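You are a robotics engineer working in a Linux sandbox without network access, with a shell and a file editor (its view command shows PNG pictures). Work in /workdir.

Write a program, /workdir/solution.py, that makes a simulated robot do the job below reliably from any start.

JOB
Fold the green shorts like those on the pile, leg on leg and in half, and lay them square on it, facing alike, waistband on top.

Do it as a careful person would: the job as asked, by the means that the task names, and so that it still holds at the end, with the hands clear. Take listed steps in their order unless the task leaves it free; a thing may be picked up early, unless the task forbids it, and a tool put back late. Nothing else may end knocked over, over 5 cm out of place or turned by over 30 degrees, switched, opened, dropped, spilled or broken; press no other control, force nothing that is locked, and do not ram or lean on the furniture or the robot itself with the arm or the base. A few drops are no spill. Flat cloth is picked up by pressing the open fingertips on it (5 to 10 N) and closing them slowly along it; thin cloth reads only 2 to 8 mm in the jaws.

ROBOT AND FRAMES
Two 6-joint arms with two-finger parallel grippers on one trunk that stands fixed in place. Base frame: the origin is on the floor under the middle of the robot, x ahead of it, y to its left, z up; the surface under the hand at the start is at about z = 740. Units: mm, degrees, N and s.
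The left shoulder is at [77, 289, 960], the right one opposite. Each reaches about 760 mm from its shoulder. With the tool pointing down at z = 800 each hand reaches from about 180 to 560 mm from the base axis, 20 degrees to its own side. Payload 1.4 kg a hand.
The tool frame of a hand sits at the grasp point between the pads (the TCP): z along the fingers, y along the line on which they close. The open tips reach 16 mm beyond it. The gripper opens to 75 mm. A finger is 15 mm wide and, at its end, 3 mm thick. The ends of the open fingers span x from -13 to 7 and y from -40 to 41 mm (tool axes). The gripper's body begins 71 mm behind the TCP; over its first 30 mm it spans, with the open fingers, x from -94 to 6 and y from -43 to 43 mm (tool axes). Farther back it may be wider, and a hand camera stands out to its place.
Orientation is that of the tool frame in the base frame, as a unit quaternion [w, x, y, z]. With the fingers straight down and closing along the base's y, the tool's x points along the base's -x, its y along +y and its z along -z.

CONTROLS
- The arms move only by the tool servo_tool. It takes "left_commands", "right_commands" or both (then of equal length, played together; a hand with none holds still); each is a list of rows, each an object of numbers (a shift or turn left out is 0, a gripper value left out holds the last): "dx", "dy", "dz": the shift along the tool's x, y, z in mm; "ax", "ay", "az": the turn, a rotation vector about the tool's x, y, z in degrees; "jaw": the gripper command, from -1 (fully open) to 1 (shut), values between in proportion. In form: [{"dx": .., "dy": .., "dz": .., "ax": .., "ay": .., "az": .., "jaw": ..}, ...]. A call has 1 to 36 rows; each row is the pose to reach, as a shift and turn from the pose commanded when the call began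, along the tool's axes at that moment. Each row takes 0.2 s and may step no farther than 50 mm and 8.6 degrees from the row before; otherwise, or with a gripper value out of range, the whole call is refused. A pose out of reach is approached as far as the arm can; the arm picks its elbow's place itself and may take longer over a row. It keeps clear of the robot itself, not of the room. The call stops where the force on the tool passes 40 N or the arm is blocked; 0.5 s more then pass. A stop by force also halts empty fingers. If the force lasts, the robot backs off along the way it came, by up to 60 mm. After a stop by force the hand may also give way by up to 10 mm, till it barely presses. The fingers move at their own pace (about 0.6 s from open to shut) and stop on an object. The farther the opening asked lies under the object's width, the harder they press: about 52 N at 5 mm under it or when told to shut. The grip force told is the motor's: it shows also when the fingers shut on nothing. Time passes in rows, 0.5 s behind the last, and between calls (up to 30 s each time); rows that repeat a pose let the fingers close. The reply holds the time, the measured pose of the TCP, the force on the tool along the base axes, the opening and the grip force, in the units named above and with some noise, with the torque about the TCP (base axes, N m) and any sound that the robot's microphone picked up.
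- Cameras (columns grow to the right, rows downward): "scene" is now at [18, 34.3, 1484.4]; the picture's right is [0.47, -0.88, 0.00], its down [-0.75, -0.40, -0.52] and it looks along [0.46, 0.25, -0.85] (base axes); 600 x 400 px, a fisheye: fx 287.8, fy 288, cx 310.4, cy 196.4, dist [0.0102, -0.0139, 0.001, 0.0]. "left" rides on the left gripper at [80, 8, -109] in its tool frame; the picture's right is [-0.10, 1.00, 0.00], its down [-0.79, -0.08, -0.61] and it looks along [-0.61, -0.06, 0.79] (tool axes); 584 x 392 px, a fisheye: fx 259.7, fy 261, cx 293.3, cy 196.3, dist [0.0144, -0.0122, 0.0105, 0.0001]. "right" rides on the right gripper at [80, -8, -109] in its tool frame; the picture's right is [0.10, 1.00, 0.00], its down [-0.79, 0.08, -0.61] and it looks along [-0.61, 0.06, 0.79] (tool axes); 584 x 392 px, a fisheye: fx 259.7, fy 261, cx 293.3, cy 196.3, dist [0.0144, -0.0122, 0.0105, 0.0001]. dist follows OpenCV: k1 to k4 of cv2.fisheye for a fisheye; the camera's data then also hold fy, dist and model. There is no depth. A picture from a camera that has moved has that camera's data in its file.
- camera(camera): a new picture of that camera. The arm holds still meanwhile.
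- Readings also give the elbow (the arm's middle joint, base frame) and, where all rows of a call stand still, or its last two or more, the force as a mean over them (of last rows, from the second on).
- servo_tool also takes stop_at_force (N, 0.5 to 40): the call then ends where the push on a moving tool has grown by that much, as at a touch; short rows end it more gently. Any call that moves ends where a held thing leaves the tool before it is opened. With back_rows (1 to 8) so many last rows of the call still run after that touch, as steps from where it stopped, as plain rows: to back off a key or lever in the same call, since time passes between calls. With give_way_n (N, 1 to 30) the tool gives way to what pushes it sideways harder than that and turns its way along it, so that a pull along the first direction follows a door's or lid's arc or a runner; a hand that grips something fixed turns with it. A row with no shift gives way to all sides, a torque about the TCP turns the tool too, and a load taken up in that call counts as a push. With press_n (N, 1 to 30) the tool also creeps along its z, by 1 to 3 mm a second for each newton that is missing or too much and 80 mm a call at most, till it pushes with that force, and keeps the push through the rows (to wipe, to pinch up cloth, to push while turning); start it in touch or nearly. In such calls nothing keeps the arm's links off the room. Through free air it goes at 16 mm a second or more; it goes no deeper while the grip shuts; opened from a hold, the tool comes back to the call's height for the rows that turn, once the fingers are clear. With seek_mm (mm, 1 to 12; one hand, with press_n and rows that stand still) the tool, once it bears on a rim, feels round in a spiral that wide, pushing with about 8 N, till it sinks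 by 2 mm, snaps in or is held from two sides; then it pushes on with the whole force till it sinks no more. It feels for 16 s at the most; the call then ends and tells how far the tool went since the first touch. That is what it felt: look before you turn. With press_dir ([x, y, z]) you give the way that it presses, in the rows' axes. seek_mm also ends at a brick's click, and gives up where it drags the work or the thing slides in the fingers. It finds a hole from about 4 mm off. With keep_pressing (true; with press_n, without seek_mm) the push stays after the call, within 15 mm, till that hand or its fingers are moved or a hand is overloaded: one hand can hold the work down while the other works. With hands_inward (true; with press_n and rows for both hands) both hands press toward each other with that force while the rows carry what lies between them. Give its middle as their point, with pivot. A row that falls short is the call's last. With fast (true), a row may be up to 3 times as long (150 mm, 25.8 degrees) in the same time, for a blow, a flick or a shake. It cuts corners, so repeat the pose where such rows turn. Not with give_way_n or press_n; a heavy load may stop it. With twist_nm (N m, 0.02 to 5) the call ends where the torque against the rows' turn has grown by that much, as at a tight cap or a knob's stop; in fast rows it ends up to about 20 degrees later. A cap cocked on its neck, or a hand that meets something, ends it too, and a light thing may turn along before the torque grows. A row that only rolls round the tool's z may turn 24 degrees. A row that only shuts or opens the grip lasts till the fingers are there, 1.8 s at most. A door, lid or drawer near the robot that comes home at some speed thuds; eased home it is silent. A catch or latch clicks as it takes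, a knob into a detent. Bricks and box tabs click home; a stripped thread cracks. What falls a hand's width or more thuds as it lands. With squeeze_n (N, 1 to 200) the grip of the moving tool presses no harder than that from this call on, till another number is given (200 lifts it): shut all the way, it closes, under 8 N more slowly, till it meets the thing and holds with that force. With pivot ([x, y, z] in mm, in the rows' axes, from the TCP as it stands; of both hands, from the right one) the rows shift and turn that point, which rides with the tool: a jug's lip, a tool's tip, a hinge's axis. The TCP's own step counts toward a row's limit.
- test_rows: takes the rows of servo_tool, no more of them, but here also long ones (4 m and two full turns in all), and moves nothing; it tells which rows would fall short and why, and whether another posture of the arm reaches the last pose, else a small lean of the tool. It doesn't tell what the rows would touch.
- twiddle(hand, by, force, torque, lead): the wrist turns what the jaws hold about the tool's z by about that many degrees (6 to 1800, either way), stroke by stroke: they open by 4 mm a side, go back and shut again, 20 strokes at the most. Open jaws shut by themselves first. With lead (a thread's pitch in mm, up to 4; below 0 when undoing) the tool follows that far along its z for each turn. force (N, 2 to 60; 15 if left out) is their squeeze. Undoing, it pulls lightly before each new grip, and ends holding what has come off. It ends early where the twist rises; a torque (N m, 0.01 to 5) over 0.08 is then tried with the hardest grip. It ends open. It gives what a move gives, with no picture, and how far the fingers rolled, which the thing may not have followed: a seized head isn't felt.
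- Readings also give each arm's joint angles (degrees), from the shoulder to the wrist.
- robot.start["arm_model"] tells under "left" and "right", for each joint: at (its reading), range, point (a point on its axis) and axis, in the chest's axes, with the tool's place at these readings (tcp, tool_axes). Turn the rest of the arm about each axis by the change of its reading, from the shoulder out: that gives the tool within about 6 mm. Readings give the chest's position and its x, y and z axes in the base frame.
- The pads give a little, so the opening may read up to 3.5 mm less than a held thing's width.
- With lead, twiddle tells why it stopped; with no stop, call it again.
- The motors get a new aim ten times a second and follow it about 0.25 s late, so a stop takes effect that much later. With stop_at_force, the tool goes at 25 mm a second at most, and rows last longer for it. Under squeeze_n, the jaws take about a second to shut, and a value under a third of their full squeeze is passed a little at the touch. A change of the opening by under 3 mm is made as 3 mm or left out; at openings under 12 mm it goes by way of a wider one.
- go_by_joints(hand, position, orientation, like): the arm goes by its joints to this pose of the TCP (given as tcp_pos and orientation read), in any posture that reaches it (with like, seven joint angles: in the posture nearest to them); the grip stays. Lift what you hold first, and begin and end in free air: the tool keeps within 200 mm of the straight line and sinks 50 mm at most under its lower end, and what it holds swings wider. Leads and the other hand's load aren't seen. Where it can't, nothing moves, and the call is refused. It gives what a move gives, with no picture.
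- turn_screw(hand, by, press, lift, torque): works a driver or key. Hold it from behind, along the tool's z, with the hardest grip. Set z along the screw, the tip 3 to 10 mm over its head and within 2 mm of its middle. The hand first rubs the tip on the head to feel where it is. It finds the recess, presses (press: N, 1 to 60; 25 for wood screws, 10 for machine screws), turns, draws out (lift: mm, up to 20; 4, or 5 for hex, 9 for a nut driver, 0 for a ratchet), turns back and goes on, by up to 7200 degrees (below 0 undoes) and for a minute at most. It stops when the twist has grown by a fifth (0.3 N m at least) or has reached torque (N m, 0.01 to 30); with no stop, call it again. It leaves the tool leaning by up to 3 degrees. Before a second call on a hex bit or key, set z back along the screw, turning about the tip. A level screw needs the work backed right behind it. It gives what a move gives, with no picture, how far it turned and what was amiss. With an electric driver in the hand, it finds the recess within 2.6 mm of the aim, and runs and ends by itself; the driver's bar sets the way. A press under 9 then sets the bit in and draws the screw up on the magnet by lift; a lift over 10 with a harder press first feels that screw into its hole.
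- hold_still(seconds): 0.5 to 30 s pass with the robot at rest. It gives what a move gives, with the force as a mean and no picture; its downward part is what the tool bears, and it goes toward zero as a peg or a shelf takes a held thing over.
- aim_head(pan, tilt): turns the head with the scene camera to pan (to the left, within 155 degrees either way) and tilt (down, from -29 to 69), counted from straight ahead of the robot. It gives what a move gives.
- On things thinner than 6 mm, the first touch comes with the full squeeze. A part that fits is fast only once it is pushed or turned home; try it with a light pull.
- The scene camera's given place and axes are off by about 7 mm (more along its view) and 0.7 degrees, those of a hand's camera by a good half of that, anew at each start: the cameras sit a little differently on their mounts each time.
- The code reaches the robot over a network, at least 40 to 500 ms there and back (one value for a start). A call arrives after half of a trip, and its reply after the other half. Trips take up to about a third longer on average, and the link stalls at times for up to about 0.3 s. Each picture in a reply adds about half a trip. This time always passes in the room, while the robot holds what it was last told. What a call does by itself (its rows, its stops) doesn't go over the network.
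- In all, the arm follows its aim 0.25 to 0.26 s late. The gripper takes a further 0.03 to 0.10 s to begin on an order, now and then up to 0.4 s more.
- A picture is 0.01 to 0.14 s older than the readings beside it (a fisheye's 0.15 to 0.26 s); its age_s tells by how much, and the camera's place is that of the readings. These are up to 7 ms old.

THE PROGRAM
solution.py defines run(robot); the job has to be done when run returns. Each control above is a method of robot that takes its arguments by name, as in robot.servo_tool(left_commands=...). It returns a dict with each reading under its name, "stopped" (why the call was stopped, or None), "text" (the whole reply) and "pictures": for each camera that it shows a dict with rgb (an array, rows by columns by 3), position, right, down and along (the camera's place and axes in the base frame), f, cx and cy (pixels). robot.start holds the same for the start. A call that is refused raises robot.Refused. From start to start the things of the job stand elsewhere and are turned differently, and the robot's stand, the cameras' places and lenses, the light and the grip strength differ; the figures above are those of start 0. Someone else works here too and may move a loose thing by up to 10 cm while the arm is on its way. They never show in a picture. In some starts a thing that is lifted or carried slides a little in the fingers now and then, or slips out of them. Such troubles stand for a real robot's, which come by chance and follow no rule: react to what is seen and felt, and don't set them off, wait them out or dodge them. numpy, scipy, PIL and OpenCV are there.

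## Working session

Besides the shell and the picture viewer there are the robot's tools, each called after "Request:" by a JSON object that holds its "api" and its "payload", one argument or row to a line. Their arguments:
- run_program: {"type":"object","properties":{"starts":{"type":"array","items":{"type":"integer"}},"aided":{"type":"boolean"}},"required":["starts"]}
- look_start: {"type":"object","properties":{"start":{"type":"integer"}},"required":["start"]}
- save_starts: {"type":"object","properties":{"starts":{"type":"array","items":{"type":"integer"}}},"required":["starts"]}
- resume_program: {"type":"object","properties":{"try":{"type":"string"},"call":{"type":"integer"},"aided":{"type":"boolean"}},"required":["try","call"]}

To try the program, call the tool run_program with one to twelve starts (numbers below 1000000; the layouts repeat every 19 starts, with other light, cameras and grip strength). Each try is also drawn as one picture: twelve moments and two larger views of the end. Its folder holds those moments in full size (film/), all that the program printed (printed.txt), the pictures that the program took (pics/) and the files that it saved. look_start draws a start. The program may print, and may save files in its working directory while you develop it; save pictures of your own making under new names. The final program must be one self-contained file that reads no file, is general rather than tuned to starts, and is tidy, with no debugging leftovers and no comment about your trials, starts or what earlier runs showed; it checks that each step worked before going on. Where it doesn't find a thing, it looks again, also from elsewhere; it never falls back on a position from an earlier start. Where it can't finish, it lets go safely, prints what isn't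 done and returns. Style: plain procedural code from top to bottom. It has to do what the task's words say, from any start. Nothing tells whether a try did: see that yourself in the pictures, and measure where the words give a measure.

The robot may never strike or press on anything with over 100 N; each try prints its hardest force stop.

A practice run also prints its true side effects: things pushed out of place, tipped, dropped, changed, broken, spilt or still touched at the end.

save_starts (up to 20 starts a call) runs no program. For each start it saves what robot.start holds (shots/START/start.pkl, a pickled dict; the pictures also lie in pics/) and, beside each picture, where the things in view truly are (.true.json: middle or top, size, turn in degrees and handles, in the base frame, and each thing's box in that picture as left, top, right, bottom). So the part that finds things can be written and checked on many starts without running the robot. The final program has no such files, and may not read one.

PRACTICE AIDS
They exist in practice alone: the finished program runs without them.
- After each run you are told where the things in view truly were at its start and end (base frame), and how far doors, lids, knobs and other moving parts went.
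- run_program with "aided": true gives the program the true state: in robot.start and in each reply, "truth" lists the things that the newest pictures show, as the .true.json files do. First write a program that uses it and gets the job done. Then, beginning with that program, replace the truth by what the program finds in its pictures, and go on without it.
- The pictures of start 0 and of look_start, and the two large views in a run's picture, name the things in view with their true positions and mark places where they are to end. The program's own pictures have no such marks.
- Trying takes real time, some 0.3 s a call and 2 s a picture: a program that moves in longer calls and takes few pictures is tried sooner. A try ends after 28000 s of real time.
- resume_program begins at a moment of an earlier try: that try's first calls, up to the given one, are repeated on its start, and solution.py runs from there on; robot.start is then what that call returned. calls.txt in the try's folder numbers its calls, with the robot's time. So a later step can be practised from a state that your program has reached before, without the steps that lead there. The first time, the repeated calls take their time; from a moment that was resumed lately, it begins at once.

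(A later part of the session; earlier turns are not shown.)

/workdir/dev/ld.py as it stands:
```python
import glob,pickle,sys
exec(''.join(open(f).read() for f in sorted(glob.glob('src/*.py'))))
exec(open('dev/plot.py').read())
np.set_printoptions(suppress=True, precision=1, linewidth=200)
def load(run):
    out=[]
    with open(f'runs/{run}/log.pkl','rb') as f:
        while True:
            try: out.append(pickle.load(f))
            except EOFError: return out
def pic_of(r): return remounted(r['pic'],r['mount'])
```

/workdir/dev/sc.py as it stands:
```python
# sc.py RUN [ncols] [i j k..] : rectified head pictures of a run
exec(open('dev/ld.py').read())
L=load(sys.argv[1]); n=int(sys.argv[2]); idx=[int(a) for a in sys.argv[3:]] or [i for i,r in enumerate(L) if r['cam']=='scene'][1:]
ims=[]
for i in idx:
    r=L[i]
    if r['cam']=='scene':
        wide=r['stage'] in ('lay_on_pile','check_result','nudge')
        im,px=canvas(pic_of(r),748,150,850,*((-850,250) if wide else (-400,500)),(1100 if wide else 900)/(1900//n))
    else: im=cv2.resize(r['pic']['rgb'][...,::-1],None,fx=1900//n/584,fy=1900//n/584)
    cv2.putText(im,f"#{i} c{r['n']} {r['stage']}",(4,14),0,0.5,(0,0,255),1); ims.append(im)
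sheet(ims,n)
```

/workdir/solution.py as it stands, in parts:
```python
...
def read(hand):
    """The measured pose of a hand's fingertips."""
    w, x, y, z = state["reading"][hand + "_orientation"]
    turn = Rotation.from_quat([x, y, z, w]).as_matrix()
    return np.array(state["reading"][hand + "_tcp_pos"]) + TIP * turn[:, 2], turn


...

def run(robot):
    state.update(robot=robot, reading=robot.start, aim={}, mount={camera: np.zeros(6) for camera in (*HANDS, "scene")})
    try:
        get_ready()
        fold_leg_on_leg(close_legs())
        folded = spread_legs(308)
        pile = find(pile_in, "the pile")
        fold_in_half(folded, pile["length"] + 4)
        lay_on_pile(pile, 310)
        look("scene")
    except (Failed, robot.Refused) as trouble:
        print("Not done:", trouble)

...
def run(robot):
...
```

View /workdir/dev/a.png

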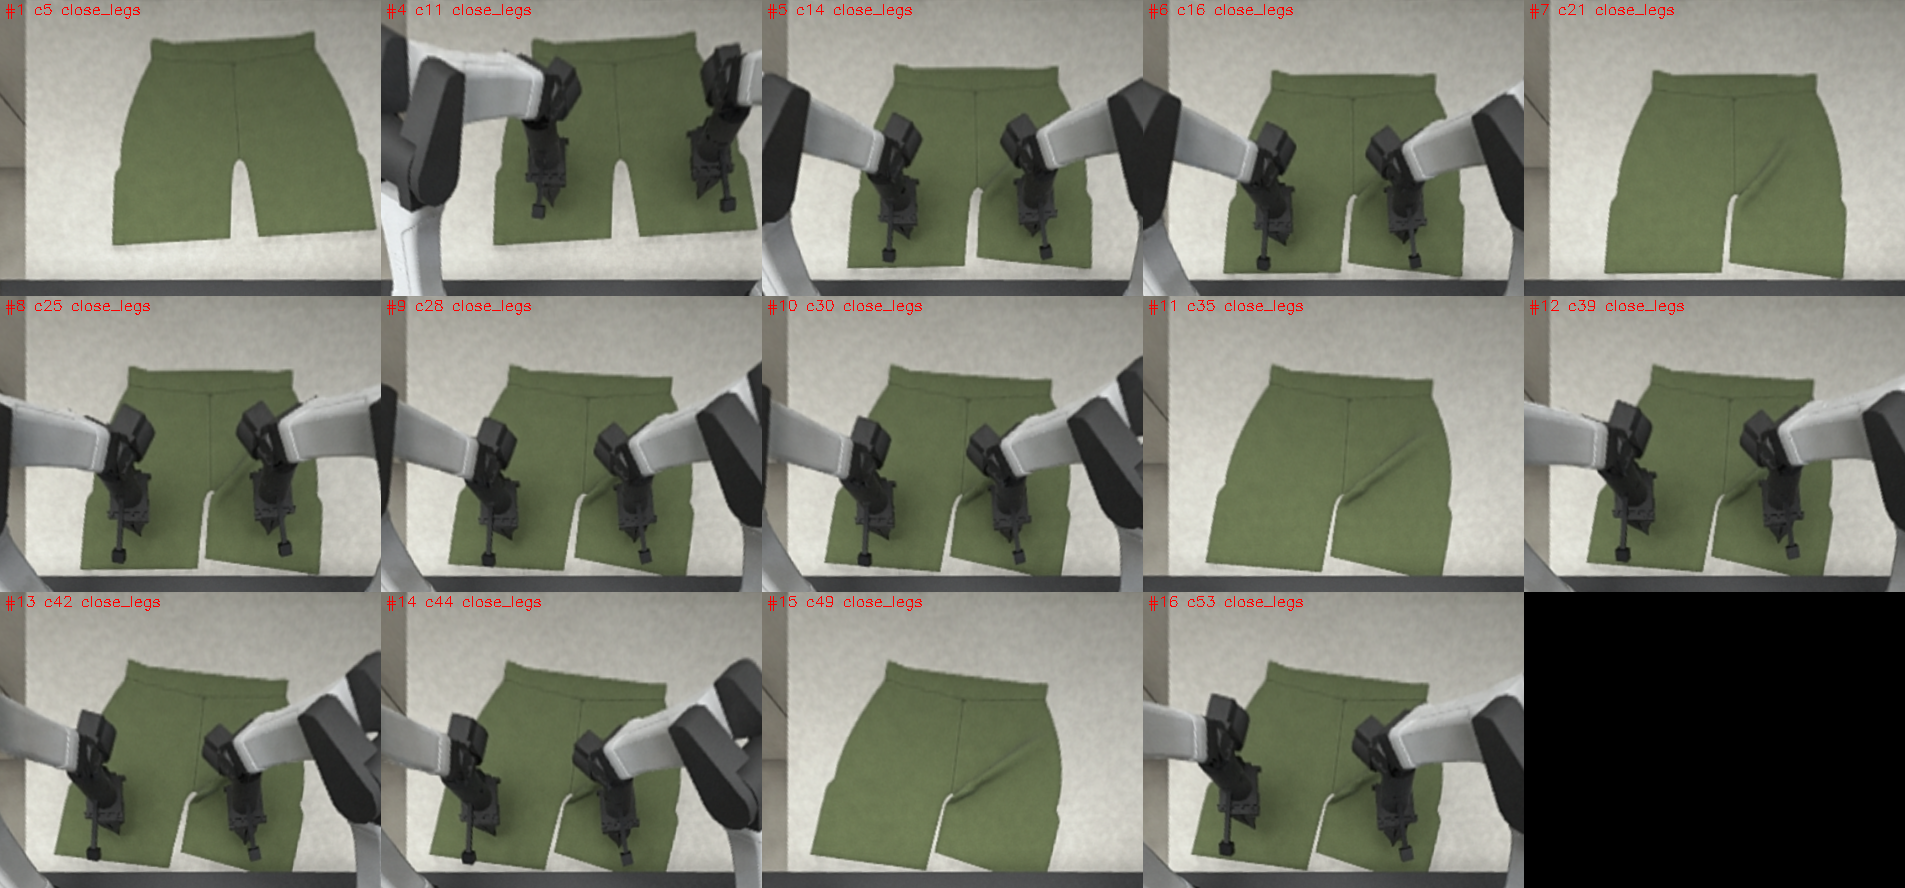

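```bash
cd /workdir && python3 dev/sc.py 035_start8 5 1 5 6 7 8 9 10 11 12 13 14 15 16 17 18 19 20 24 25 26; cp dev/a.png dev/b.png; python3 dev/sc.py 035_start0 5 $(seq 4 23); grep -v "^ *leg_gap" runs/035_start0/printed.txt | cut -c1-230 | sed -n 20,135p
```

```text
      slit_near [[277.0, 25.9, 740.0], 57.3]
  12 servo t=15.5 [4s] L [308 188 741] [0 0 0] F=[0 0 7] M=0.00 w=0.0 g=30 | R [ 287 -138  743] [ 0 -4  0] F=[2 0 8] M=-0.01 w=0.0 g=40  
  13 servo t=16.9 [14s] L [301 201 741] [ 0  2 -1] F=[ 3 -2  5] M=-0.03 w=0.0 g=30 | R [269 -88 744] [ 0 -5 -1] F=[-1 -2  7] M=0.01 w=0.0 g=40  
  14 look#5 scene
        TRUTH green shorts {'centre': [451, 31, 742], 'top_z': 758, 'own_corners': [[239, 355, 742], [178, -230, 746], [668, -194, 746], [707, 198, 750]], 'neck': [693, 4, 742]}
      slit_near [[269.2, 52.1, 740.0], 28.3]
  15 servo t=18.3 [9s] L [295 206 741] [ 0  2 -1] F=[ 3 -2  5] M=-0.00 w=0.0 g=31 | R [262 -71 744] [ 0 -5 -1] F=[ 0 -4  7] M=0.00 w=0.0 g=40  
  16 look#6 scene
        TRUTH green shorts {'centre': [444, 39, 742], 'top_z': 757, 'own_corners': [[234, 361, 742], [167, -209, 745], [658, -190, 745], [702, 202, 750]], 'neck': [686, 8, 742]}
      slit_near [[263.7, 62.4, 740.0], 15.8]
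  17 servo t=20.4 [10s] L [292 206 829] [ 0 -1  0] F=[-1  0 -1] M=0.01 w=0.0 g=30 | R [260 -73 824] [ 0 -5 -1] F=[-1  0 -2] M=0.01 w=0.0 g=39  
  18 servo t=21.8 [1s] L [294 206 830] [ 0 -1  0] F=[ 0  0 -1] M=0.02 w=74.9 g=0 | R [260 -73 824] [ 0 -5 -1] F=[ 0  0 -1] M=-0.03 w=74.9 g=0  
  19 go_by t=24.0 [3s] L [ 89 590 997] [75  0  0] F=[-1 -1 -2] M=0.00 w=74.9 g=0  
  20 go_by t=26.4 [4s] R [  93 -590  993] [-75  -1   1] F=[ 1  0 -1] M=0.01 w=74.9 g=0  
  21 look#7 scene
        TRUTH green shorts {'centre': [444, 38, 742], 'top_z': 757, 'own_corners': [[234, 361, 743], [164, -211, 742], [658, -190, 745], [702, 202, 750]], 'neck': [686, 8, 742]}
      open_shorts {'frame': [[681.6, 8.2, 746.0], -7.5], 'length': 478.9, 'width': 571.0, 'gap': 15.0, 'hem': [258.4, 63.7, 740.0], 'waist': [627.1, 15.3, 740.0]}
  22 go_by t=29.0 [3s] L [295 202 831] [ 0 -1  0] F=[ 2  0 -1] M=0.04 w=74.9 g=0  
  23 go_by t=31.4 [3s] R [261 -79 836] [ 0 -9  0] F=[-1 -1  1] M=0.00 w=74.9 g=0  
  24 servo t=33.5 [2s] L [297 201 775] [0 0 0] F=[0 0 1] M=-0.02 w=2.6 g=0 | R [259 -80 772] [  0 -10   0] F=[-1 -1  0] M=0.01 w=2.3 g=0  
  25 look#8 scene
      slit_near [[264.2, 62.7, 740.0], 15.1]
  26 servo t=35.1 [4s] L [297 203 741] [0 0 0] F=[0 0 2] M=-0.00 w=0.0 g=40 | R [264 -79 744] [ 0 -9  0] F=[-1  0  9] M=-0.01 w=0.0 g=40  
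  27 servo t=36.3 [9s] L [297 227 741] [0 1 0] F=[ 2 -2  3] M=-0.03 w=0.0 g=40 | R [255 -56 745] [  0 -10  -1] F=[-2 -3  6] M=-0.01 w=0.0 g=40  
  28 look#9 scene
        TRUTH green shorts {'centre': [437, 52, 743], 'top_z': 762, 'own_corners': [[239, 383, 742], [151, -188, 745], [644, -184, 745], [701, 206, 750]], 'neck': [677, 13, 742]}
      slit_near [[261.5, 83.6, 740.0], 18.8]
  29 servo t=37.7 [8s] L [297 234 741] [0 1 0] F=[ 2 -2  5] M=-0.02 w=0.0 g=40 | R [253 -46 745] [  0 -10  -2] F=[-1 -3  6] M=0.01 w=0.0 g=40  
  30 look#10 scene
        TRUTH green shorts {'centre': [436, 57, 743], 'top_z': 766, 'own_corners': [[241, 390, 742], [147, -175, 745], [640, -182, 745], [700, 207, 750]], 'neck': [675, 14, 742]}
      slit_near [[260.4, 92.3, 740.0], 14.7]
  31 servo t=39.8 [8s] L [292 233 825] [ 0 -1  0] F=[-1  0 -1] M=0.02 w=0.0 g=40 | R [252 -49 828] [  0 -11  -1] F=[ 0  0 -1] M=0.00 w=0.0 g=40  
  32 servo t=41.2 [2s] L [292 234 825] [ 0 -1  0] F=[ 0  0 -1] M=-0.01 w=74.9 g=0 | R [252 -49 829] [  0 -10  -1] F=[1 0 0] M=0.04 w=74.6 g=0  
  33 go_by t=43.3 [3s] L [ 90 590 998] [75  0  0] F=[ 1  0 -1] M=-0.04 w=74.9 g=0  
  34 go_by t=45.7 [4s] R [  93 -591  994] [-75   0   0] F=[ 0  0 -1] M=0.01 w=74.6 g=0  
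  35 look#11 scene
        TRUTH green shorts {'centre': [436, 57, 743], 'top_z': 766, 'own_corners': [[241, 390, 742], [145, -175, 742], [639, -182, 745], [700, 207, 750]], 'neck': [675, 14, 742]}
      open_shorts {'frame': [[671.2, 16.2, 746.0], -9.3], 'length': 478.6, 'width': 570.7, 'gap': 12.1, 'hem': [251.9, 95.1, 740.0], 'waist': [617.0, 25.1, 740.0]}
  36 go_by t=48.2 [3s] L [293 232 831] [0 0 0] F=[1 0 0] M=-0.00 w=74.9 g=0  
  37 go_by t=50.7 [4s] R [249 -47 837] [-5 -9  0] F=[0 0 0] M=0.03 w=74.6 g=0  
  38 servo t=52.1 [1s] L [296 232 776] [0 1 0] F=[1 1 1] M=0.02 w=35.6 g=0 | R [250 -45 775] [-5 -9  0] F=[0 0 0] M=0.03 w=34.8 g=0  
  39 look#12 scene
      slit_near [[262.7, 92.4, 740.0], 12.1]
  40 servo t=53.8 [4s] L [295 232 741] [0 1 0] F=[0 1 2] M=0.01 w=0.0 g=36 | R [251 -45 745] [-5 -9  0] F=[0 0 9] M=0.03 w=0.0 g=33  
  41 servo t=54.9 [8s] L [296 248 741] [ 0  0 -1] F=[ 2 -3  5] M=-0.02 w=0.0 g=36 | R [246 -31 745] [ -5 -10  -1] F=[-2 -4  8] M=0.00 w=0.0 g=33  
  42 look#13 scene
        TRUTH green shorts {'centre': [432, 65, 743], 'top_z': 767, 'own_corners': [[246, 405, 742], [137, -161, 745], [630, -180, 745], [700, 208, 750]], 'neck': [669, 16, 742]}
      slit_near [[259.9, 104.7, 740.0], 15.9]
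  43 servo t=56.4 [10s] L [297 256 741] [ 0  0 -1] F=[ 1 -2  4] M=-0.02 w=0.0 g=36 | R [245 -24 745] [ -5 -10  -2] F=[-2 -2  8] M=0.01 w=0.0 g=33  
  44 look#14 scene
        TRUTH green shorts {'centre': [431, 70, 743], 'top_z': 767, 'own_corners': [[250, 411, 742], [134, -151, 745], [626, -178, 745], [700, 208, 750]], 'neck': [666, 17, 742]}
      slit_near [[259.4, 111.4, 740.0], 17.6]
  45 servo t=58.5 [12s] L [291 255 825] [ 0 -1 -1] F=[ 1  1 -2] M=0.01 w=0.0 g=36 | R [243 -27 828] [ -5 -10  -1] F=[-1  0 -1] M=-0.03 w=0.0 g=33  
  46 servo t=59.9 [2s] L [292 255 826] [ 0 -1 -1] F=[0 0 0] M=0.00 w=74.9 g=0 | R [242 -27 829] [ -5 -11  -1] F=[ 0  0 -1] M=0.01 w=74.9 g=0  
  47 go_by t=61.9 [2s] L [ 91 590 998] [75  0  0] F=[0 1 1] M=-0.00 w=74.9 g=0  
  48 go_by t=64.4 [4s] R [  90 -591  993] [-75  -1   0] F=[ 0 -2 -1] M=0.01 w=74.9 g=0  
  49 look#15 scene
        TRUTH green shorts {'centre': [430, 70, 743], 'top_z': 767, 'own_corners': [[250, 411, 742], [131, -153, 742], [625, -178, 745], [700, 208, 750]], 'neck': [666, 17, 742]}
      open_shorts {'frame': [[665.4, 19.0, 746.0], -11.4], 'length': 480.2, 'width': 574.5, 'gap': 14.5, 'hem': [248.0, 115.0, 740.0], 'waist': [611.5, 29.8, 740.0]}
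===== fold_leg_on_leg after call 49
  50 go_by t=67.4 [3s] R [248 119 828] [-11 -15   1] F=[-2 -2  1] M=-0.03 w=74.9 g=0  
  51 servo t=69.0 [2s] R [244 118 777] [-11 -15   1] F=[-1 -1  0] M=0.03 w=72.0 g=0  
  52 servo t=70.6 [7s] R [250 113 750] [-11 -14   0] F=[-2 -2 12] M=-0.27 w=71.8 g=0  
  53 servo t=71.6 [8s] R [249 113 750] [-11 -15   1] F=[ 1  0 14] M=-0.40 w=71.8 g=0  
  54 servo t=72.6 [6s] R [249 113 749] [-11 -15   4] F=[ 2  0 13] M=-0.30 w=71.8 g=0  
  55 servo t=73.6 [6s] R [249 113 749] [-11 -14   6] F=[ 3  1 13] M=0.54 w=72.0 g=0  
  56 servo t=74.6 [6s] R [249 113 748] [-11 -15   5] F=[-2 -3 11] M=-0.00 w=72.0 g=0  
  57 look#16 right
        TRUTH green shorts {'centre': [430, 69, 743], 'top_z': 767, 'own_corners': [[250, 411, 742], [131, -153, 742], [625, -178, 745], [700, 208, 750]], 'neck': [666, 17, 742]}
  58 servo t=76.3 [7s] R [243 106 763] [-12 -16   3] F=[-1  0  0] M=-0.05 w=72.0 g=0  
  59 servo t=77.4 [3s] R [249 125 774] [-11 -15   6] F=[-3 -2  0] M=-0.00 w=72.0 g=0  
  60 servo t=79.2 [5s] R [251 119 748] [-11 -14   4] F=[-1 -6 13] M=-0.31 w=71.8 g=0  
  61 servo t=80.2 [6s] R [251 119 749] [-12 -14   5] F=[ 2  1 14] M=0.47 w=72.0 g=0  
  62 servo t=81.2 [5s] R [251 119 748] [-12 -14   5] F=[-1 -1 10] M=0.29 w=72.0 g=0  
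  63 servo t=82.2 [5s] R [251 119 748] [-11 -15   4] F=[-1 -3 12] M=-0.18 w=72.0 g=0  
  64 look#17 right
        TRUTH green shorts {'centre': [430, 70, 743], 'top_z': 768, 'own_corners': [[250, 411, 742], [131, -153, 742], [625, -178, 745], [700, 208, 750]], 'neck': [666, 17, 742]}
  65 servo t=85.6 [19s] R [252 122 749] [-11 -15   4] F=[ 1  0 13] M=0.10 w=2.6 g=46  
  66 servo t=86.8 [7s] R [251 123 751] [-11 -15   5] F=[2 1 4] M=0.06 w=2.6 g=47  
  67 servo t=88.6 [12s] R [247 118 773] [-10 -20  33] F=[ 2  1 -1] M=0.08 w=2.3 g=46  
  68 go_by t=90.6 [13s] L [503 299 868] [-11  21   1] F=[-3  0  0] M=-0.04 w=74.9 g=0  
  69 servo t=92.8 [12s] L [613  29 807] [-11  33  -1] F=[-6  3 -1] M=0.06 w=74.9 g=0  
  70 servo t=94.0 [6s] L [612  30 775] [-12  33   0] F=[2 0 1] M=0.00 w=52.5 g=0  
  71 servo t=96.2 [13s] L [606  32 749] [-12  31   0] F=[-2  1 13] M=0.29 w=49.4 g=0  
  72 servo t=97.1 [5s] L [608  33 748] [-11  30  -2] F=[-1  2 14] M=0.27 w=49.4 g=0  
  73 servo t=98.1 [5s] L [608  33 748] [-12  31  -3] F=[-1  0 15] M=-0.03 w=49.4 g=0  
  74 look#18 left
        TRUTH green shorts {'centre': [425, 76, 744], 'top_z': 782, 'own_corners': [[233, 392, 744], [120, -104, 743], [610, -176, 745], [693, 210, 750]], 'neck': [663, 16, 742]}
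      seam_offset -11.0
  75 servo t=100.2 [10s] L [607  33 762] [-11  32  -4] F=[ 4 -2 -2] M=-0.02 w=49.4 g=0  
  76 servo t=101.4 [8s] L [610  24 772] [-11  33  -4] F=[0 1 0] M=0.02 w=49.4 g=0  
  77 servo t=103.6 [12s] L [606  23 748] [-12  30  -4] F=[-5  4 13] M=-0.04 w=49.4 g=0  
  78 look#19 left
        TRUTH green shorts {'centre': [429, 75, 744], 'top_z': 783, 'own_corners': [[240, 393, 744], [120, -103, 743], [609, -177, 745], [699, 207, 750]], 'neck': [668, 13, 742]}
      seam_offset -6.5
  79 servo t=105.4 [8s] L [602  27 758] [-12  30  -3] F=[-1  1 -1] M=-0.03 w=49.4 g=0  
  80 servo t=106.6 [8s] L [607  18 767] [-11  32  -4] F=[ 0 -1 -1] M=-0.01 w=49.4 g=0  
  81 servo t=108.8 [13s] L [603  18 748] [-12  30  -3] F=[-6  2 14] M=0.01 w=49.4 g=0  
  82 look#20 left
        TRUTH green shorts {'centre': [430, 75, 744], 'top_z': 783, 'own_corners': [[243, 392, 744], [120, -103, 743], [609, -177, 745], [701, 206, 750]], 'neck': [670, 12, 742]}
      seam_offset -0.5
  83 servo t=111.5 [19s] L [606  15 749] [-12  31  -4] F=[-1  1 15] M=-0.06 w=3.4 g=52  
  84 servo t=112.9 [12s] L [607  16 753] [-12  32  -4] F=[-7  4  4] M=-0.08 w=3.4 g=52  
  85 servo t=116.3 [29s] L [612  23 967] [ 5 49 -2] F=[-4  2 -2] M=0.13 w=3.4 g=52 | R [ 275  -58 1029] [11 -2 25] F=[-1 -1 -3] M=-0.02 w=2.3 g=45  
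  86 servo t=122.3 [38s] L [614 301 768] [ 10  29 -30] F=[-3 -2  0] M=-0.04 w=3.4 g=52 | R [263 238 770] [ 5 -8 24] F=[-4 -6  1] M=0.05 w=2.3 g=45  
  87 servo t=123.5 [9s] L [615 301 768] [ 10  29 -30] F=[-2 -1  0] M=0.01 w=36.4 g=0 | R [263 240 770] [ 5 -7 25] F=[ 0 -1  0] M=0.05 w=36.4 g=0  
  88 servo t=125.7 [13s] L [609 338 837] [  9  29 -10] F=[-1  1 -2] M=0.03 w=36.4 g=0 | R [258 265 841] [ 9  3 27] F=[ 1  2 -1] M=-0.01 w=36.4 g=0  
  89 go_by t=127.5 [3s] L [ 93 595 999] [75  0  0] F=[1 2 2] M=0.01 w=36.4 g=0  
  90 go_by t=130.3 [4s] R [  93 -591  994] [-75  -1   0] F=[ 0  2 -1] M=-0.03 w=36.4 g=0  
===== spread_legs after call 90
  91 look#21 scene
        TRUTH green shorts {'centre': [477, 160, 748], 'top_z': 773, 'own_corners': [[288, 204, 741], [235, -21, 742], [697, 126, 756], [733, 164, 746]], 'neck': [674, 318, 757]}
      leg_on_leg_in {'frame': [[671.6, 329.2, 0.0], 15.0], 'length': 501.5, 'width': 237.8}
  92 go_by t=132.9 [4s] L [474 213 831] [-75   8   1] F=[-2  0  1] M=-0.02 w=36.4 g=0  
  93 go_by t=135.4 [3s] R [300  54 827] [20  0  8] F=[-1 -2  1] M=0.03 w=36.4 g=0  
  94 servo t=136.5 [2s] L [474 211 785] [-75   8   1] F=[0 0 1] M=0.04 w=70.2 g=0  
```

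View /workdir/dev/a.png

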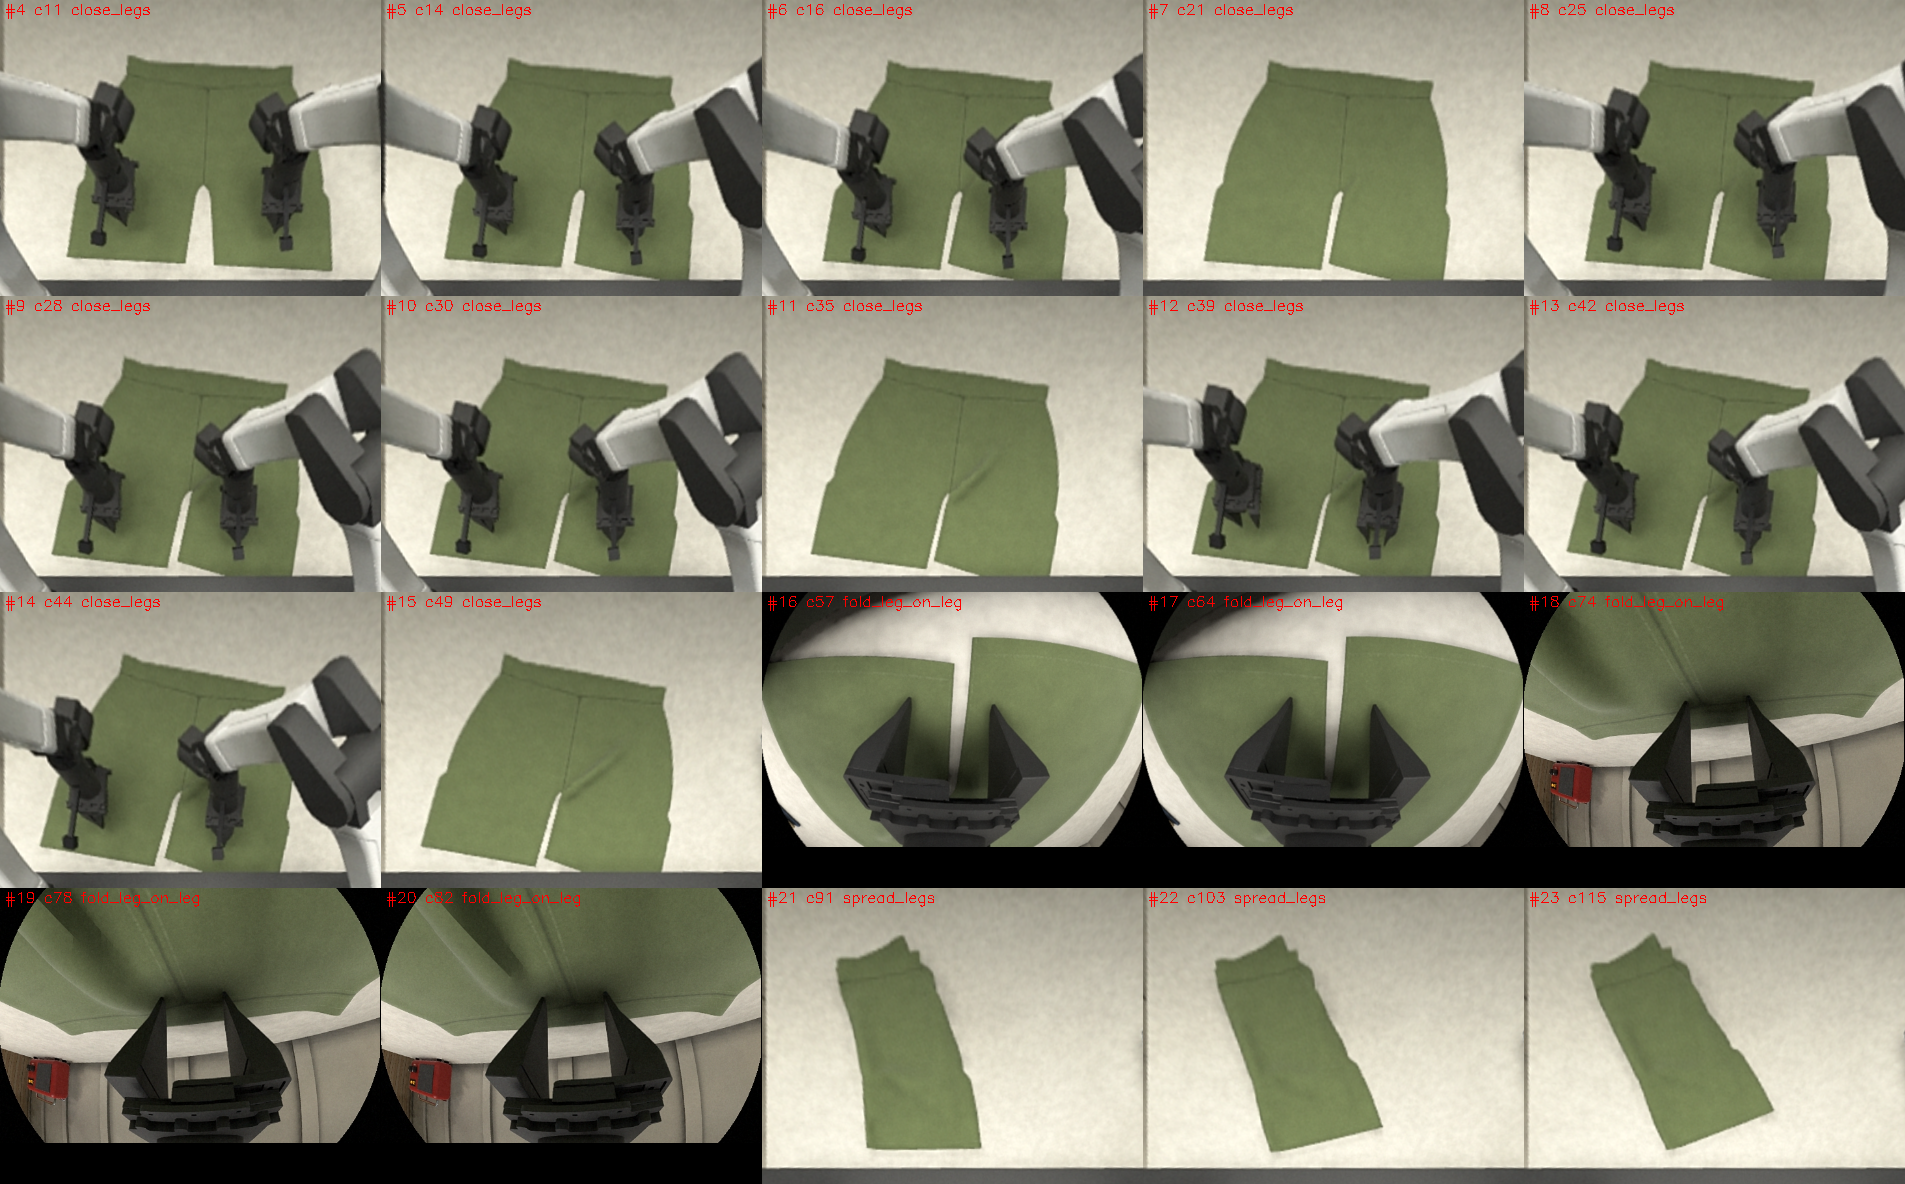

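View /workdir/dev/b.png

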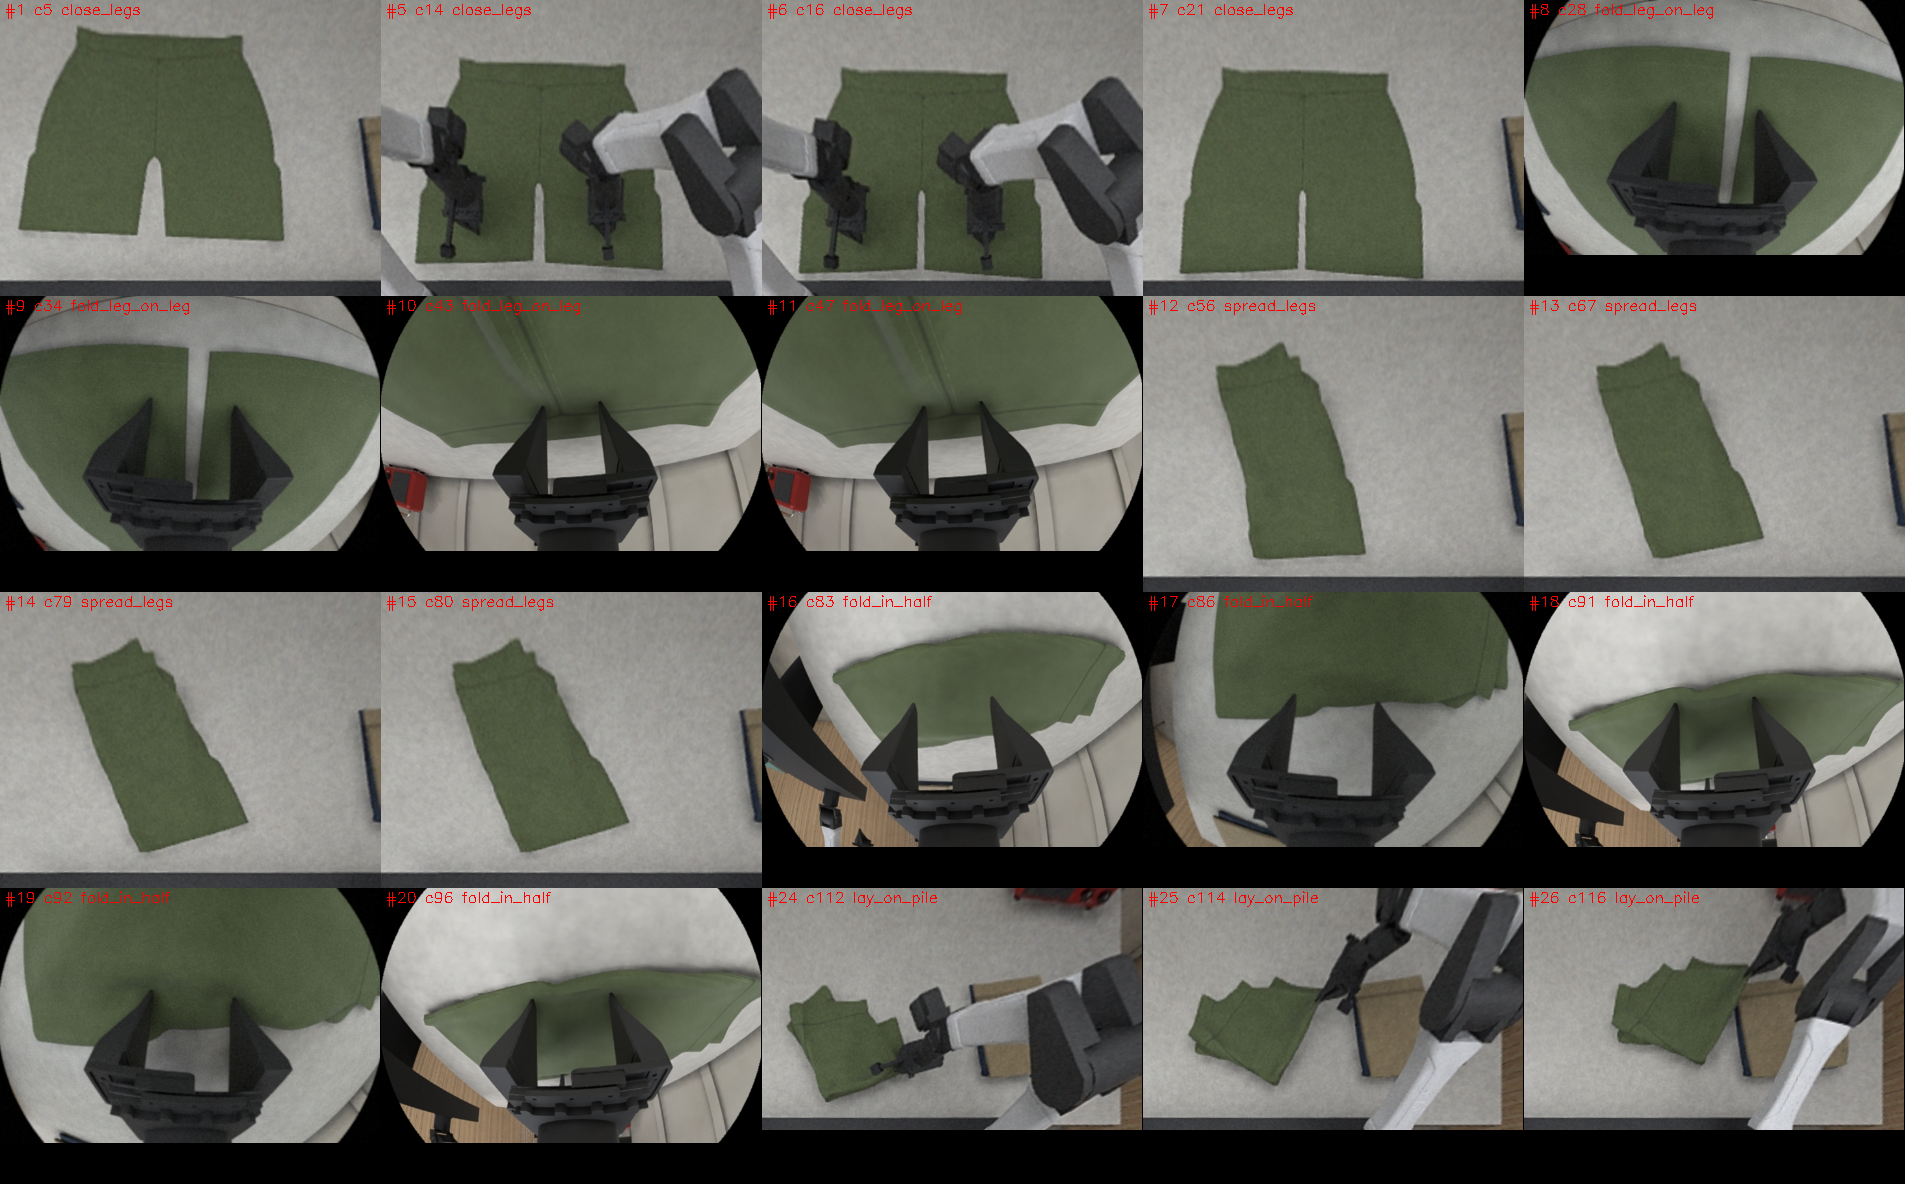

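```bash
cd /workdir && for i in 13 14 15 16 17 18 19 20 21 22 23 24 25 26 27 28 29 30 31 32 33; do echo "--- $i: $(tail -1 runs/0${i}_start0/calls.txt | cut -c1-80)"; done; ls -la dev/e*.py; cat dev/lib1.py | head -150
```

```text
--- 13: 19 31.4 s camera
--- 14: 27 36.6 s servo_tool
--- 15: 21 42.2 s camera
--- 16: 40 70.3 s camera
--- 17: 221 90.7 s test_rows
--- 18: 5 9.6 s camera
--- 19: 16 13.9 s camera
--- 20: 42 72.8 s camera
--- 21: 39 72.1 s camera
--- 22: 42 75.1 s camera
--- 23: 47 72.0 s camera
--- 24: 42 75.2 s camera
--- 25: 65 103.5 s camera
--- 26: 65 104.3 s camera
--- 27: 77 116.2 s camera
--- 28: 28 42.0 s camera
--- 29: 52 90.8 s camera
--- 30: 78 126.7 s camera
--- 31: 83 124.4 s camera
--- 32: 80 129.5 s camera
--- 33: 102 154.2 s camera
-rw-r--r-- 1 agent agent 1145 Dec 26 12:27 dev/e1.py
-rw-r--r-- 1 agent agent 1306 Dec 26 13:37 dev/e10.py
-rw-r--r-- 1 agent agent 1205 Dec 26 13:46 dev/e11.py
-rw-r--r-- 1 agent agent  534 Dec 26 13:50 dev/e12.py
-rw-r--r-- 1 agent agent  851 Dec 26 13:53 dev/e13.py
-rw-r--r-- 1 agent agent  928 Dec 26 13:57 dev/e14.py
-rw-r--r-- 1 agent agent  378 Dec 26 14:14 dev/e15.py
-rw-r--r-- 1 agent agent  675 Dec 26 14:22 dev/e16.py
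-rw-r--r-- 1 agent agent 1014 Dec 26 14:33 dev/e17.py
-rw-r--r-- 1 agent agent  828 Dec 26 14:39 dev/e18.py
-rw-r--r-- 1 agent agent  742 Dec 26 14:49 dev/e19.py
-rw-r--r-- 1 agent agent  351 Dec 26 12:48 dev/e2.py
-rw-r--r-- 1 agent agent  816 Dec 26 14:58 dev/e20.py
-rw-r--r-- 1 agent agent  991 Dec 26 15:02 dev/e21.py
-rw-r--r-- 1 agent agent  276 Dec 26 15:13 dev/e22.py
-rw-r--r-- 1 agent agent  640 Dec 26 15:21 dev/e23.py
-rw-r--r-- 1 agent agent 1052 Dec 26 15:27 dev/e24.py
-rw-r--r-- 1 agent agent 1882 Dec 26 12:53 dev/e3.py
-rw-r--r-- 1 agent agent 1336 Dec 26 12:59 dev/e4.py
-rw-r--r-- 1 agent agent  950 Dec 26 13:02 dev/e5.py
-rw-r--r-- 1 agent agent 1127 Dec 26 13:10 dev/e6.py
-rw-r--r-- 1 agent agent  664 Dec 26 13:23 dev/e7.py
-rw-r--r-- 1 agent agent  681 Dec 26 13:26 dev/e8.py
-rw-r--r-- 1 agent agent  394 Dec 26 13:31 dev/e9.py

UP = np.array([0., 0., 1.])
TABLE = 740.
HANDS = ("left", "right")
LIMITS = np.array([[-148, 173], [-88, 118], [16, 175], [-88, 88], [2, 178], [-118, 118]], float)
STIFF = np.array([80, 80, 80, 10, 10, 10]) * 1000.

def arm(hand, p, R):
    """joint angles, points on the axes, axes"""
    W = np.asarray(p, float) - 166.3 * R[:, 2] - 44 * R[:, 0]
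    az = np.arctan2(W[1] - BASE[hand][1], W[0] - BASE[hand][0])
    u, v = np.array([np.cos(az), np.sin(az), 0]), np.array([-np.sin(az), np.cos(az), 0])
    z = R[:, 2]
    lean = np.arctan2(z @ u, -z[2])
    d = np.sin(lean) * u - np.cos(lean) * UP
    J = W - 74 * d
    rho, h = (J[:2] - BASE[hand]) @ u[:2] - 20, J[2] - 960
    L = np.hypot(rho, h)
    if L > 516 or L < 40:
        return None
    q2 = 90 - np.degrees(np.arctan2(h, rho) + np.arccos(np.clip((264**2 + L**2 - 252.24**2) / (2 * 264 * L), -1, 1)))
    q3 = 193.76 - np.degrees(np.arccos(np.clip((264**2 + 252.24**2 - L**2) / (2 * 264 * 252.24), -1, 1)))
    q4 = 180 - np.degrees(lean) - q2 - q3
    q5 = 90 + np.degrees(np.arcsin(np.clip(z @ v, -1, 1)))
    x0 = np.cross(v, d)
    q6 = -np.degrees(np.arctan2(R[:, 0] @ np.cross(z, x0), R[:, 0] @ x0))
    foot = np.array([*BASE[hand], 960.])
    sh = foot + 20 * u
    el = sh + 264 * (np.sin(np.radians(q2)) * u + np.cos(np.radians(q2)) * UP)
    return (np.array([np.degrees(az) * (-1 if hand == "left" else 1), q2, q3, q4, q5, q6]),
            np.array([foot, sh, el, J, W, W]), np.array([UP, v, v, v, x0, z]))

def ik(hand, p, R):
    a = arm(hand, p, R)
    return None if a is None else a[0]

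def margin(hand, p, R):
    q = ik(hand, p, R)
    return -99 if q is None else float(np.minimum(q - LIMITS[:, 0], LIMITS[:, 1] - q).min())

def at_tip(tip, R):
    return np.asarray(tip, float) - 16 * R[:, 2], R

def loaded(hand, pR, force):
    """command that makes the tips at pose pR push with `force`"""
    p, R = pR
    _, pts, ax = arm(hand, p, R)
    give = np.einsum("ij,ij->i", ax, np.cross(p + 16 * R[:, 2] - pts, force)) / STIFF
    return p + give @ np.cross(ax, p - pts), Rot.from_rotvec(give @ ax).as_matrix() @ R

def easy(hand, tip, yaw, toward=None, least=0):
    toward = heading(hand, tip) if toward is None else toward
    for lean in range(least, 100, 2):
        x = at_tip(tip, tool(yaw, lean, toward))
        q = ik(hand, *x)
        if q is not None and margin(hand, *x) > 5 and q[2] > 40:
            return x
    print("  !! no lean for", hand, tip, yaw)
    return at_tip(tip, tool(yaw, 45, toward))

def unit(deg):
    return np.array([np.cos(np.radians(deg)), np.sin(np.radians(deg)), 0.])

S = {"aim": {}}
LOG = {}

def note(r):
    S["r"] = r
    return r

def tip_of(hand):
    p, R = pose(S["r"], hand)
    return p + 16 * R[:, 2]

def brief(r, hand):
    p, R = pose(r, hand)
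    return f"{hand} tip={(p + 16 * R[:, 2]).round(1)} lean={np.degrees(np.arccos(-R[2,2])):.0f} F={r[hand+'_force']} w={r[hand+'_width']} g={r[hand+'_grip_force']} t={r['clock']} {r['stopped'] or ''}"

def snap(name, *cams):
    for cam in cams:
        r = S["robot"].camera(camera=cam)
        r["reading"] = {k: v for k, v in S["r"].items() if k not in ("pictures", "text")}
        LOG[name + "_" + cam] = r
        for t in r.get("truth", []):
            S["truth"][t["name"]] = t
            if t["name"].startswith("green") and cam == cams[0]:
                print("  TRUTH", name, {k: np.array(v).astype(int).tolist() for k, v in t.items() if k in ("own_corners", "neck", "top_z", "centre")})
    pickle.dump(LOG, open("log.pkl", "wb"))
    return r

def move(step=30., turn=7., jaw=None, rows_min=1, **k):
    """k: left=[(p, R), ...], right=[...], other options of servo_tool. jaw: width or (from, to)"""
    ways = {h: k.pop(h) for h in HANDS if h in k}
    ways = {h: [S["aim"][h]] + [(np.asarray(p, float), R) for p, R in w] for h, w in ways.items()}
    dense = {h: [] for h in ways}
    for i in range(len(next(iter(ways.values()))) - 1):
        n = rows_min
        for w in ways.values():
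            n = max(n, int(np.ceil(np.linalg.norm(w[i + 1][0] - w[i][0]) / step)),
                    int(np.ceil(np.degrees(Rot.from_matrix(w[i][1].T @ w[i + 1][1]).magnitude()) / turn)))
        for h, w in ways.items():
            rv = Rot.from_matrix(w[i][1].T @ w[i + 1][1]).as_rotvec()
            dense[h] += [(w[i][0] + (w[i + 1][0] - w[i][0]) * f, w[i][1] @ Rot.from_rotvec(rv * f).as_matrix()) for f in np.arange(1, n + 1) / n]
    for h in dense:
        m = [margin(h, *x) for x in dense[h]]
        if min(m) < 0:
            print("  !! out of reach", h, np.round(m))
    N = len(next(iter(dense.values())))
    gaps = [gap(*[dense[h][i] if h in dense else S["aim"][h] for h in HANDS]) for i in range(N)]
    if min(gaps) < 135:
        print("  !! gap", gaps)
    jaws = None if jaw is None else np.linspace(*jaw, N + 1)[1:] if isinstance(jaw, tuple) else np.full(N, jaw)
    for a in range(0, N, 36):
        cmds = {}
        for h in ways:
            p0, R0 = S["aim"][h]
            rows = []
            for i, (p, R) in enumerate(dense[h][a:a + 36]):
                d = R0.T @ (p - p0); rv = Rot.from_matrix(R0.T @ R).as_rotvec(degrees=True)
                row = dict(zip(("dx", "dy", "dz", "ax", "ay", "az"), map(float, [*d, *rv])))
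                if jaw is not None:
                    row["jaw"] = jaw_of(jaws[a + i])
                rows.append(row)
            cmds[h + "_commands"] = rows
            S["aim"][h] = dense[h][a:a + 36][-1]
        t = time.time()
        r = note(S["robot"].servo_tool(**cmds, **k))
        for h in ways:
            print("move", brief(r, h), "err", (pose(r, h)[0] - S["aim"][h][0]).round(1), f"[{time.time()-t:.0f}s]")
        if any(w in r["text"] for w in ("short", "near", "reach", "meet")):
            print("  TEXT", r["text"][:400])
        if r["stopped"]:
            for h in ways:
                S["aim"][h] = pose(r, h)
            break
    S.setdefault("aims", {})[r["clock"]] = dict(S["aim"])
    pickle.dump(S["aims"], open("aims.pkl", "wb"))
    return r

def go(hand, p, R, **k):
    r = note(S["robot"].go_by_joints(hand=hand, position=[float(v) for v in p], orientation=quat(R), **k))
    S["aim"][hand] = (np.asarray(p, float), R)
    print("go", brief(r, hand))
    return r

def jaw_of(width):
    return float(np.clip(1 - 2 * width / 75, -1, 1))

def begin(robot):
    S["robot"] = robot
```

```bash
cd /workdir && for r in 013 014 015 016 020 024 028 029; do echo "=== $r"; python3 - <<EOF
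s=open('runs/${r}_start0/solution.py').read()
print(s[s.rindex('def run('):])
EOF
done
```

```text
=== 013
def run(robot):
    begin(robot)
    K, th = np.array([425.4, 30.9, 740.]), -2.1
    move(right=[at_tip((290, -80, 840), tool(20))], left=[at_tip((290, 300, 860), tool(0))], step=45)
    drag({"left": [(own(K, th, -140, 170), 0), (own(K, th, -143, 125), 0)], "right": [(own(K, th, -140, -170), 0), (own(K, th, -143, -125), 0)]})
    move(left=[at_tip((330, 400, 880), tool(20))], right=[at_tip((300, -250, 880), tool(0))], step=45)
    snap("closed", "scene")
    K, th, c = true_pose()
    x = pinch({"right": (own(K, th, -160, 0), 0, 0 * UP)}, width=72, name="hem")["right"]
    shut("right")
    move(right=[x, raised(x, 80)])
    snap("up", "scene", "right")

=== 014
def run(robot):
    begin(robot)
    K, th, c = true_pose()
    tip = own(K, th, -160, 0, 2)
    x = easy("right", tip, 0, 0)
    move(right=[raised(x, 30)], step=45, jaw=72)
    feel("right")
    snap("hover", "right")
    for t in (0, 2, 4, 6, 4, 2, 0, -2, -4, -6, -8, -6, -4):
        x = at_tip(tip, tool(0) @ rot([1, 0, 0], t))
        move(right=[loaded("right", x, -12 * UP)], step=15)
        feel("right")
        if t in (6, -8): snap("t%d" % t, "right")

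=== 015
def run(robot):
    begin(robot)
    K, th, c = true_pose()
    tip = own(K, th, -155, 3, 2)
    R = tool(0, 14, 180)
    move(right=[raised(at_tip(tip, R), 30)], step=45, jaw=72)
    spec = press({"right": (tip, R)}, 72)
    snap("hem0", "right")
    close(spec, 72)
    snap("hem1", "right")
    x = at_tip(*spec["right"])
    move(right=[x, raised(x, 80)])
    snap("up", "scene", "right")

=== 016
def run(robot):
    begin(robot)
    p, R = best("left", (632, 27, 742), 0, free=(15, 50, 0))
    tip = p + 16 * R[:, 2]
    move(left=[best("left", (560, 200, 860), 0, 25), raised((p, R), 30)], right=[best("right", (255, 30, 800), 0, -14)] * 2, step=45)
    move(left=[S["aim"]["left"]], jaw=50)
    spec = press({"left": (tip, R)}, 50)
    snap("w0", "left")
    close(spec, 50)
    snap("w1", "left")
    def both(*ks, **kw):
        move(left=[best("left", l, th, 35, sl) for l, r, th, sl, sr in ks], right=[best("right", r, th, -10, sr) for l, r, th, sl, sr in ks], **kw)
    move(left=[(p, R)])
    both(((630, 25, 800), (255, 30, 830), 0, 0, 0), ((625, 20, 900), (250, 0, 930), 3, 0, 0), ((615, 0, 990), (245, -75, 1035), 11, 0, 0), step=35)
    snap("hang", "scene", "left", "right")
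    both(((615, 50, 930), (245, -10, 965), 9, 0, 0), ((618, 140, 840), (243, 105, 860), 5, -10, 0), ((620, 225, 765), (242, 215, 765), 1, -25, -10), step=25)
    snap("laid", "scene", "left", "right")
    move(left=[S["aim"]["left"]], right=[S["aim"]["right"]], jaw=36)
    both(((620, 262, 765), (242, 250, 765), 1, -25, -10), ((620, 262, 830), (242, 240, 830), 1, -10, 0), step=25)
    move(left=[best("left", (300, 450, 900), 30)], right=[best("right", (280, -400, 900), -20)], step=48)
    snap("d", "scene")

=== 020
def run(robot):
    begin(robot)
    move(left=[best("left", (520, 300, 860), 0, 20)], right=[best("right", (255, 36, 785), 0, -5, 38)], step=45)
    spec = pinch2({"left": (np.array([632, 27, 740.]), 0)}, 50, "w")
    both(((630, 25, 800), (255, 30, 830), 0, 0, 38), ((625, 25, 900), (250, -10, 930), 5, 0, 35), ((615, 10, 990), (245, -75, 1035), 12, 0, 25), step=35)
    snap("hang", "scene", "left", "right")
    both(((615, 60, 930), (245, -10, 965), 10, 0, 25), ((618, 150, 840), (243, 105, 860), 6, -10, 25), ((620, 235, 765), (242, 215, 765), 2, -25, 15), step=25)
    snap("laid", "scene", "left", "right")
    move(left=[S["aim"]["left"]], right=[S["aim"]["right"]], jaw=36)
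    both(((620, 272, 765), (242, 250, 765), 2, -25, 15), ((620, 272, 830), (242, 240, 830), 2, -10, 20), step=25)
    move(left=[best("left", (300, 450, 900), 30)], right=[best("right", (280, -400, 900), -20)], step=48)
    snap("d", "scene")

=== 024
def run(robot):
    begin(robot)
    both(((610, 15, 960), (245, -75, 1025), 12, -30, 15), ((610, 45, 920), (245, -45, 1005), 12, -35, 15), ((610, 140, 895), (243, 40, 975), 12, -35, 15), step=25)
    snap("k0", "scene")
    both(((610, 215, 835), (242, 140, 865), 10, -35, 15), ((608, 300, 765), (242, 235, 765), 9, -30, 15), step=25)
    snap("laid", "scene")
    move(left=[S["aim"]["left"]], right=[S["aim"]["right"]], jaw=36)
    both(((602, 335, 765), (238, 265, 765), 9, -25, 15), ((602, 335, 830), (242, 255, 830), 9, -10, 20), step=25)
    move(left=[best("left", (300, 450, 900), 30)], right=[best("right", (280, -400, 900), -20)], step=48)
    snap("d", "scene")

=== 028
def run(robot):
    begin(robot)
    K, th = np.array([425.4, 30.9, 740.]), -2.1
    move(left=[best("left", (400, 450, 880), 10)], right=[best("right", (400, 30, 830), 10)], step=45)
    pinch2({"right": (own(K, th, 15, 0), 0)}, 50, "c")
    move(left=[best("left", (560, 280, 860), 0, 25)], right=[best("right", own(K, th, 15, 0, 30), 0, 10, 38)], step=45)
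    pinch2({"left": (np.array([640, 22, 740.]), 0)}, 50, "w")
    both(((635, 25, 800), (437, 30, 810), 0, -10, 38), ((620, 20, 900), (425, 15, 920), 2, -20, 35), ((600, 0, 1020), (410, -20, 1060), 6, -25, 30), leans=(35, 10), step=35)
    snap("hang", "scene", "left", "right")

=== 029
def run(robot):
    begin(robot)
    th = 5
    K = np.array([658, 303, 740.]) - 278 * unit(th)
    L = best("left", own(K, th, 45, -50, 3), th - 90)
    R0 = best("right", own(K, th, -135, -195, 3), 20, free=(40, 45, 20))
    R1 = best("right", own(K, th, -125, -250, 3), 20, free=(40, 45, 20))
    move(left=[raised(L, 60)], right=[best("right", (320, -150, 880), 10)], step=48, jaw=70)
    move(right=[raised(R0, 40)], step=48, jaw=0)
    move(left=[loaded("left", L, -9 * UP)], right=[loaded("right", R0, -5 * UP)], step=20)
    snap("a", "scene", "left")
    move(right=[loaded("right", R1, -5 * UP)], step=15)
    snap("b", "scene", "left")
    move(left=[L, raised(L, 60), best("left", (300, 450, 900), -30)], right=[R1, raised(R1, 60), best("right", (280, -400, 900), -20)], step=40)
    snap("d", "scene")
```

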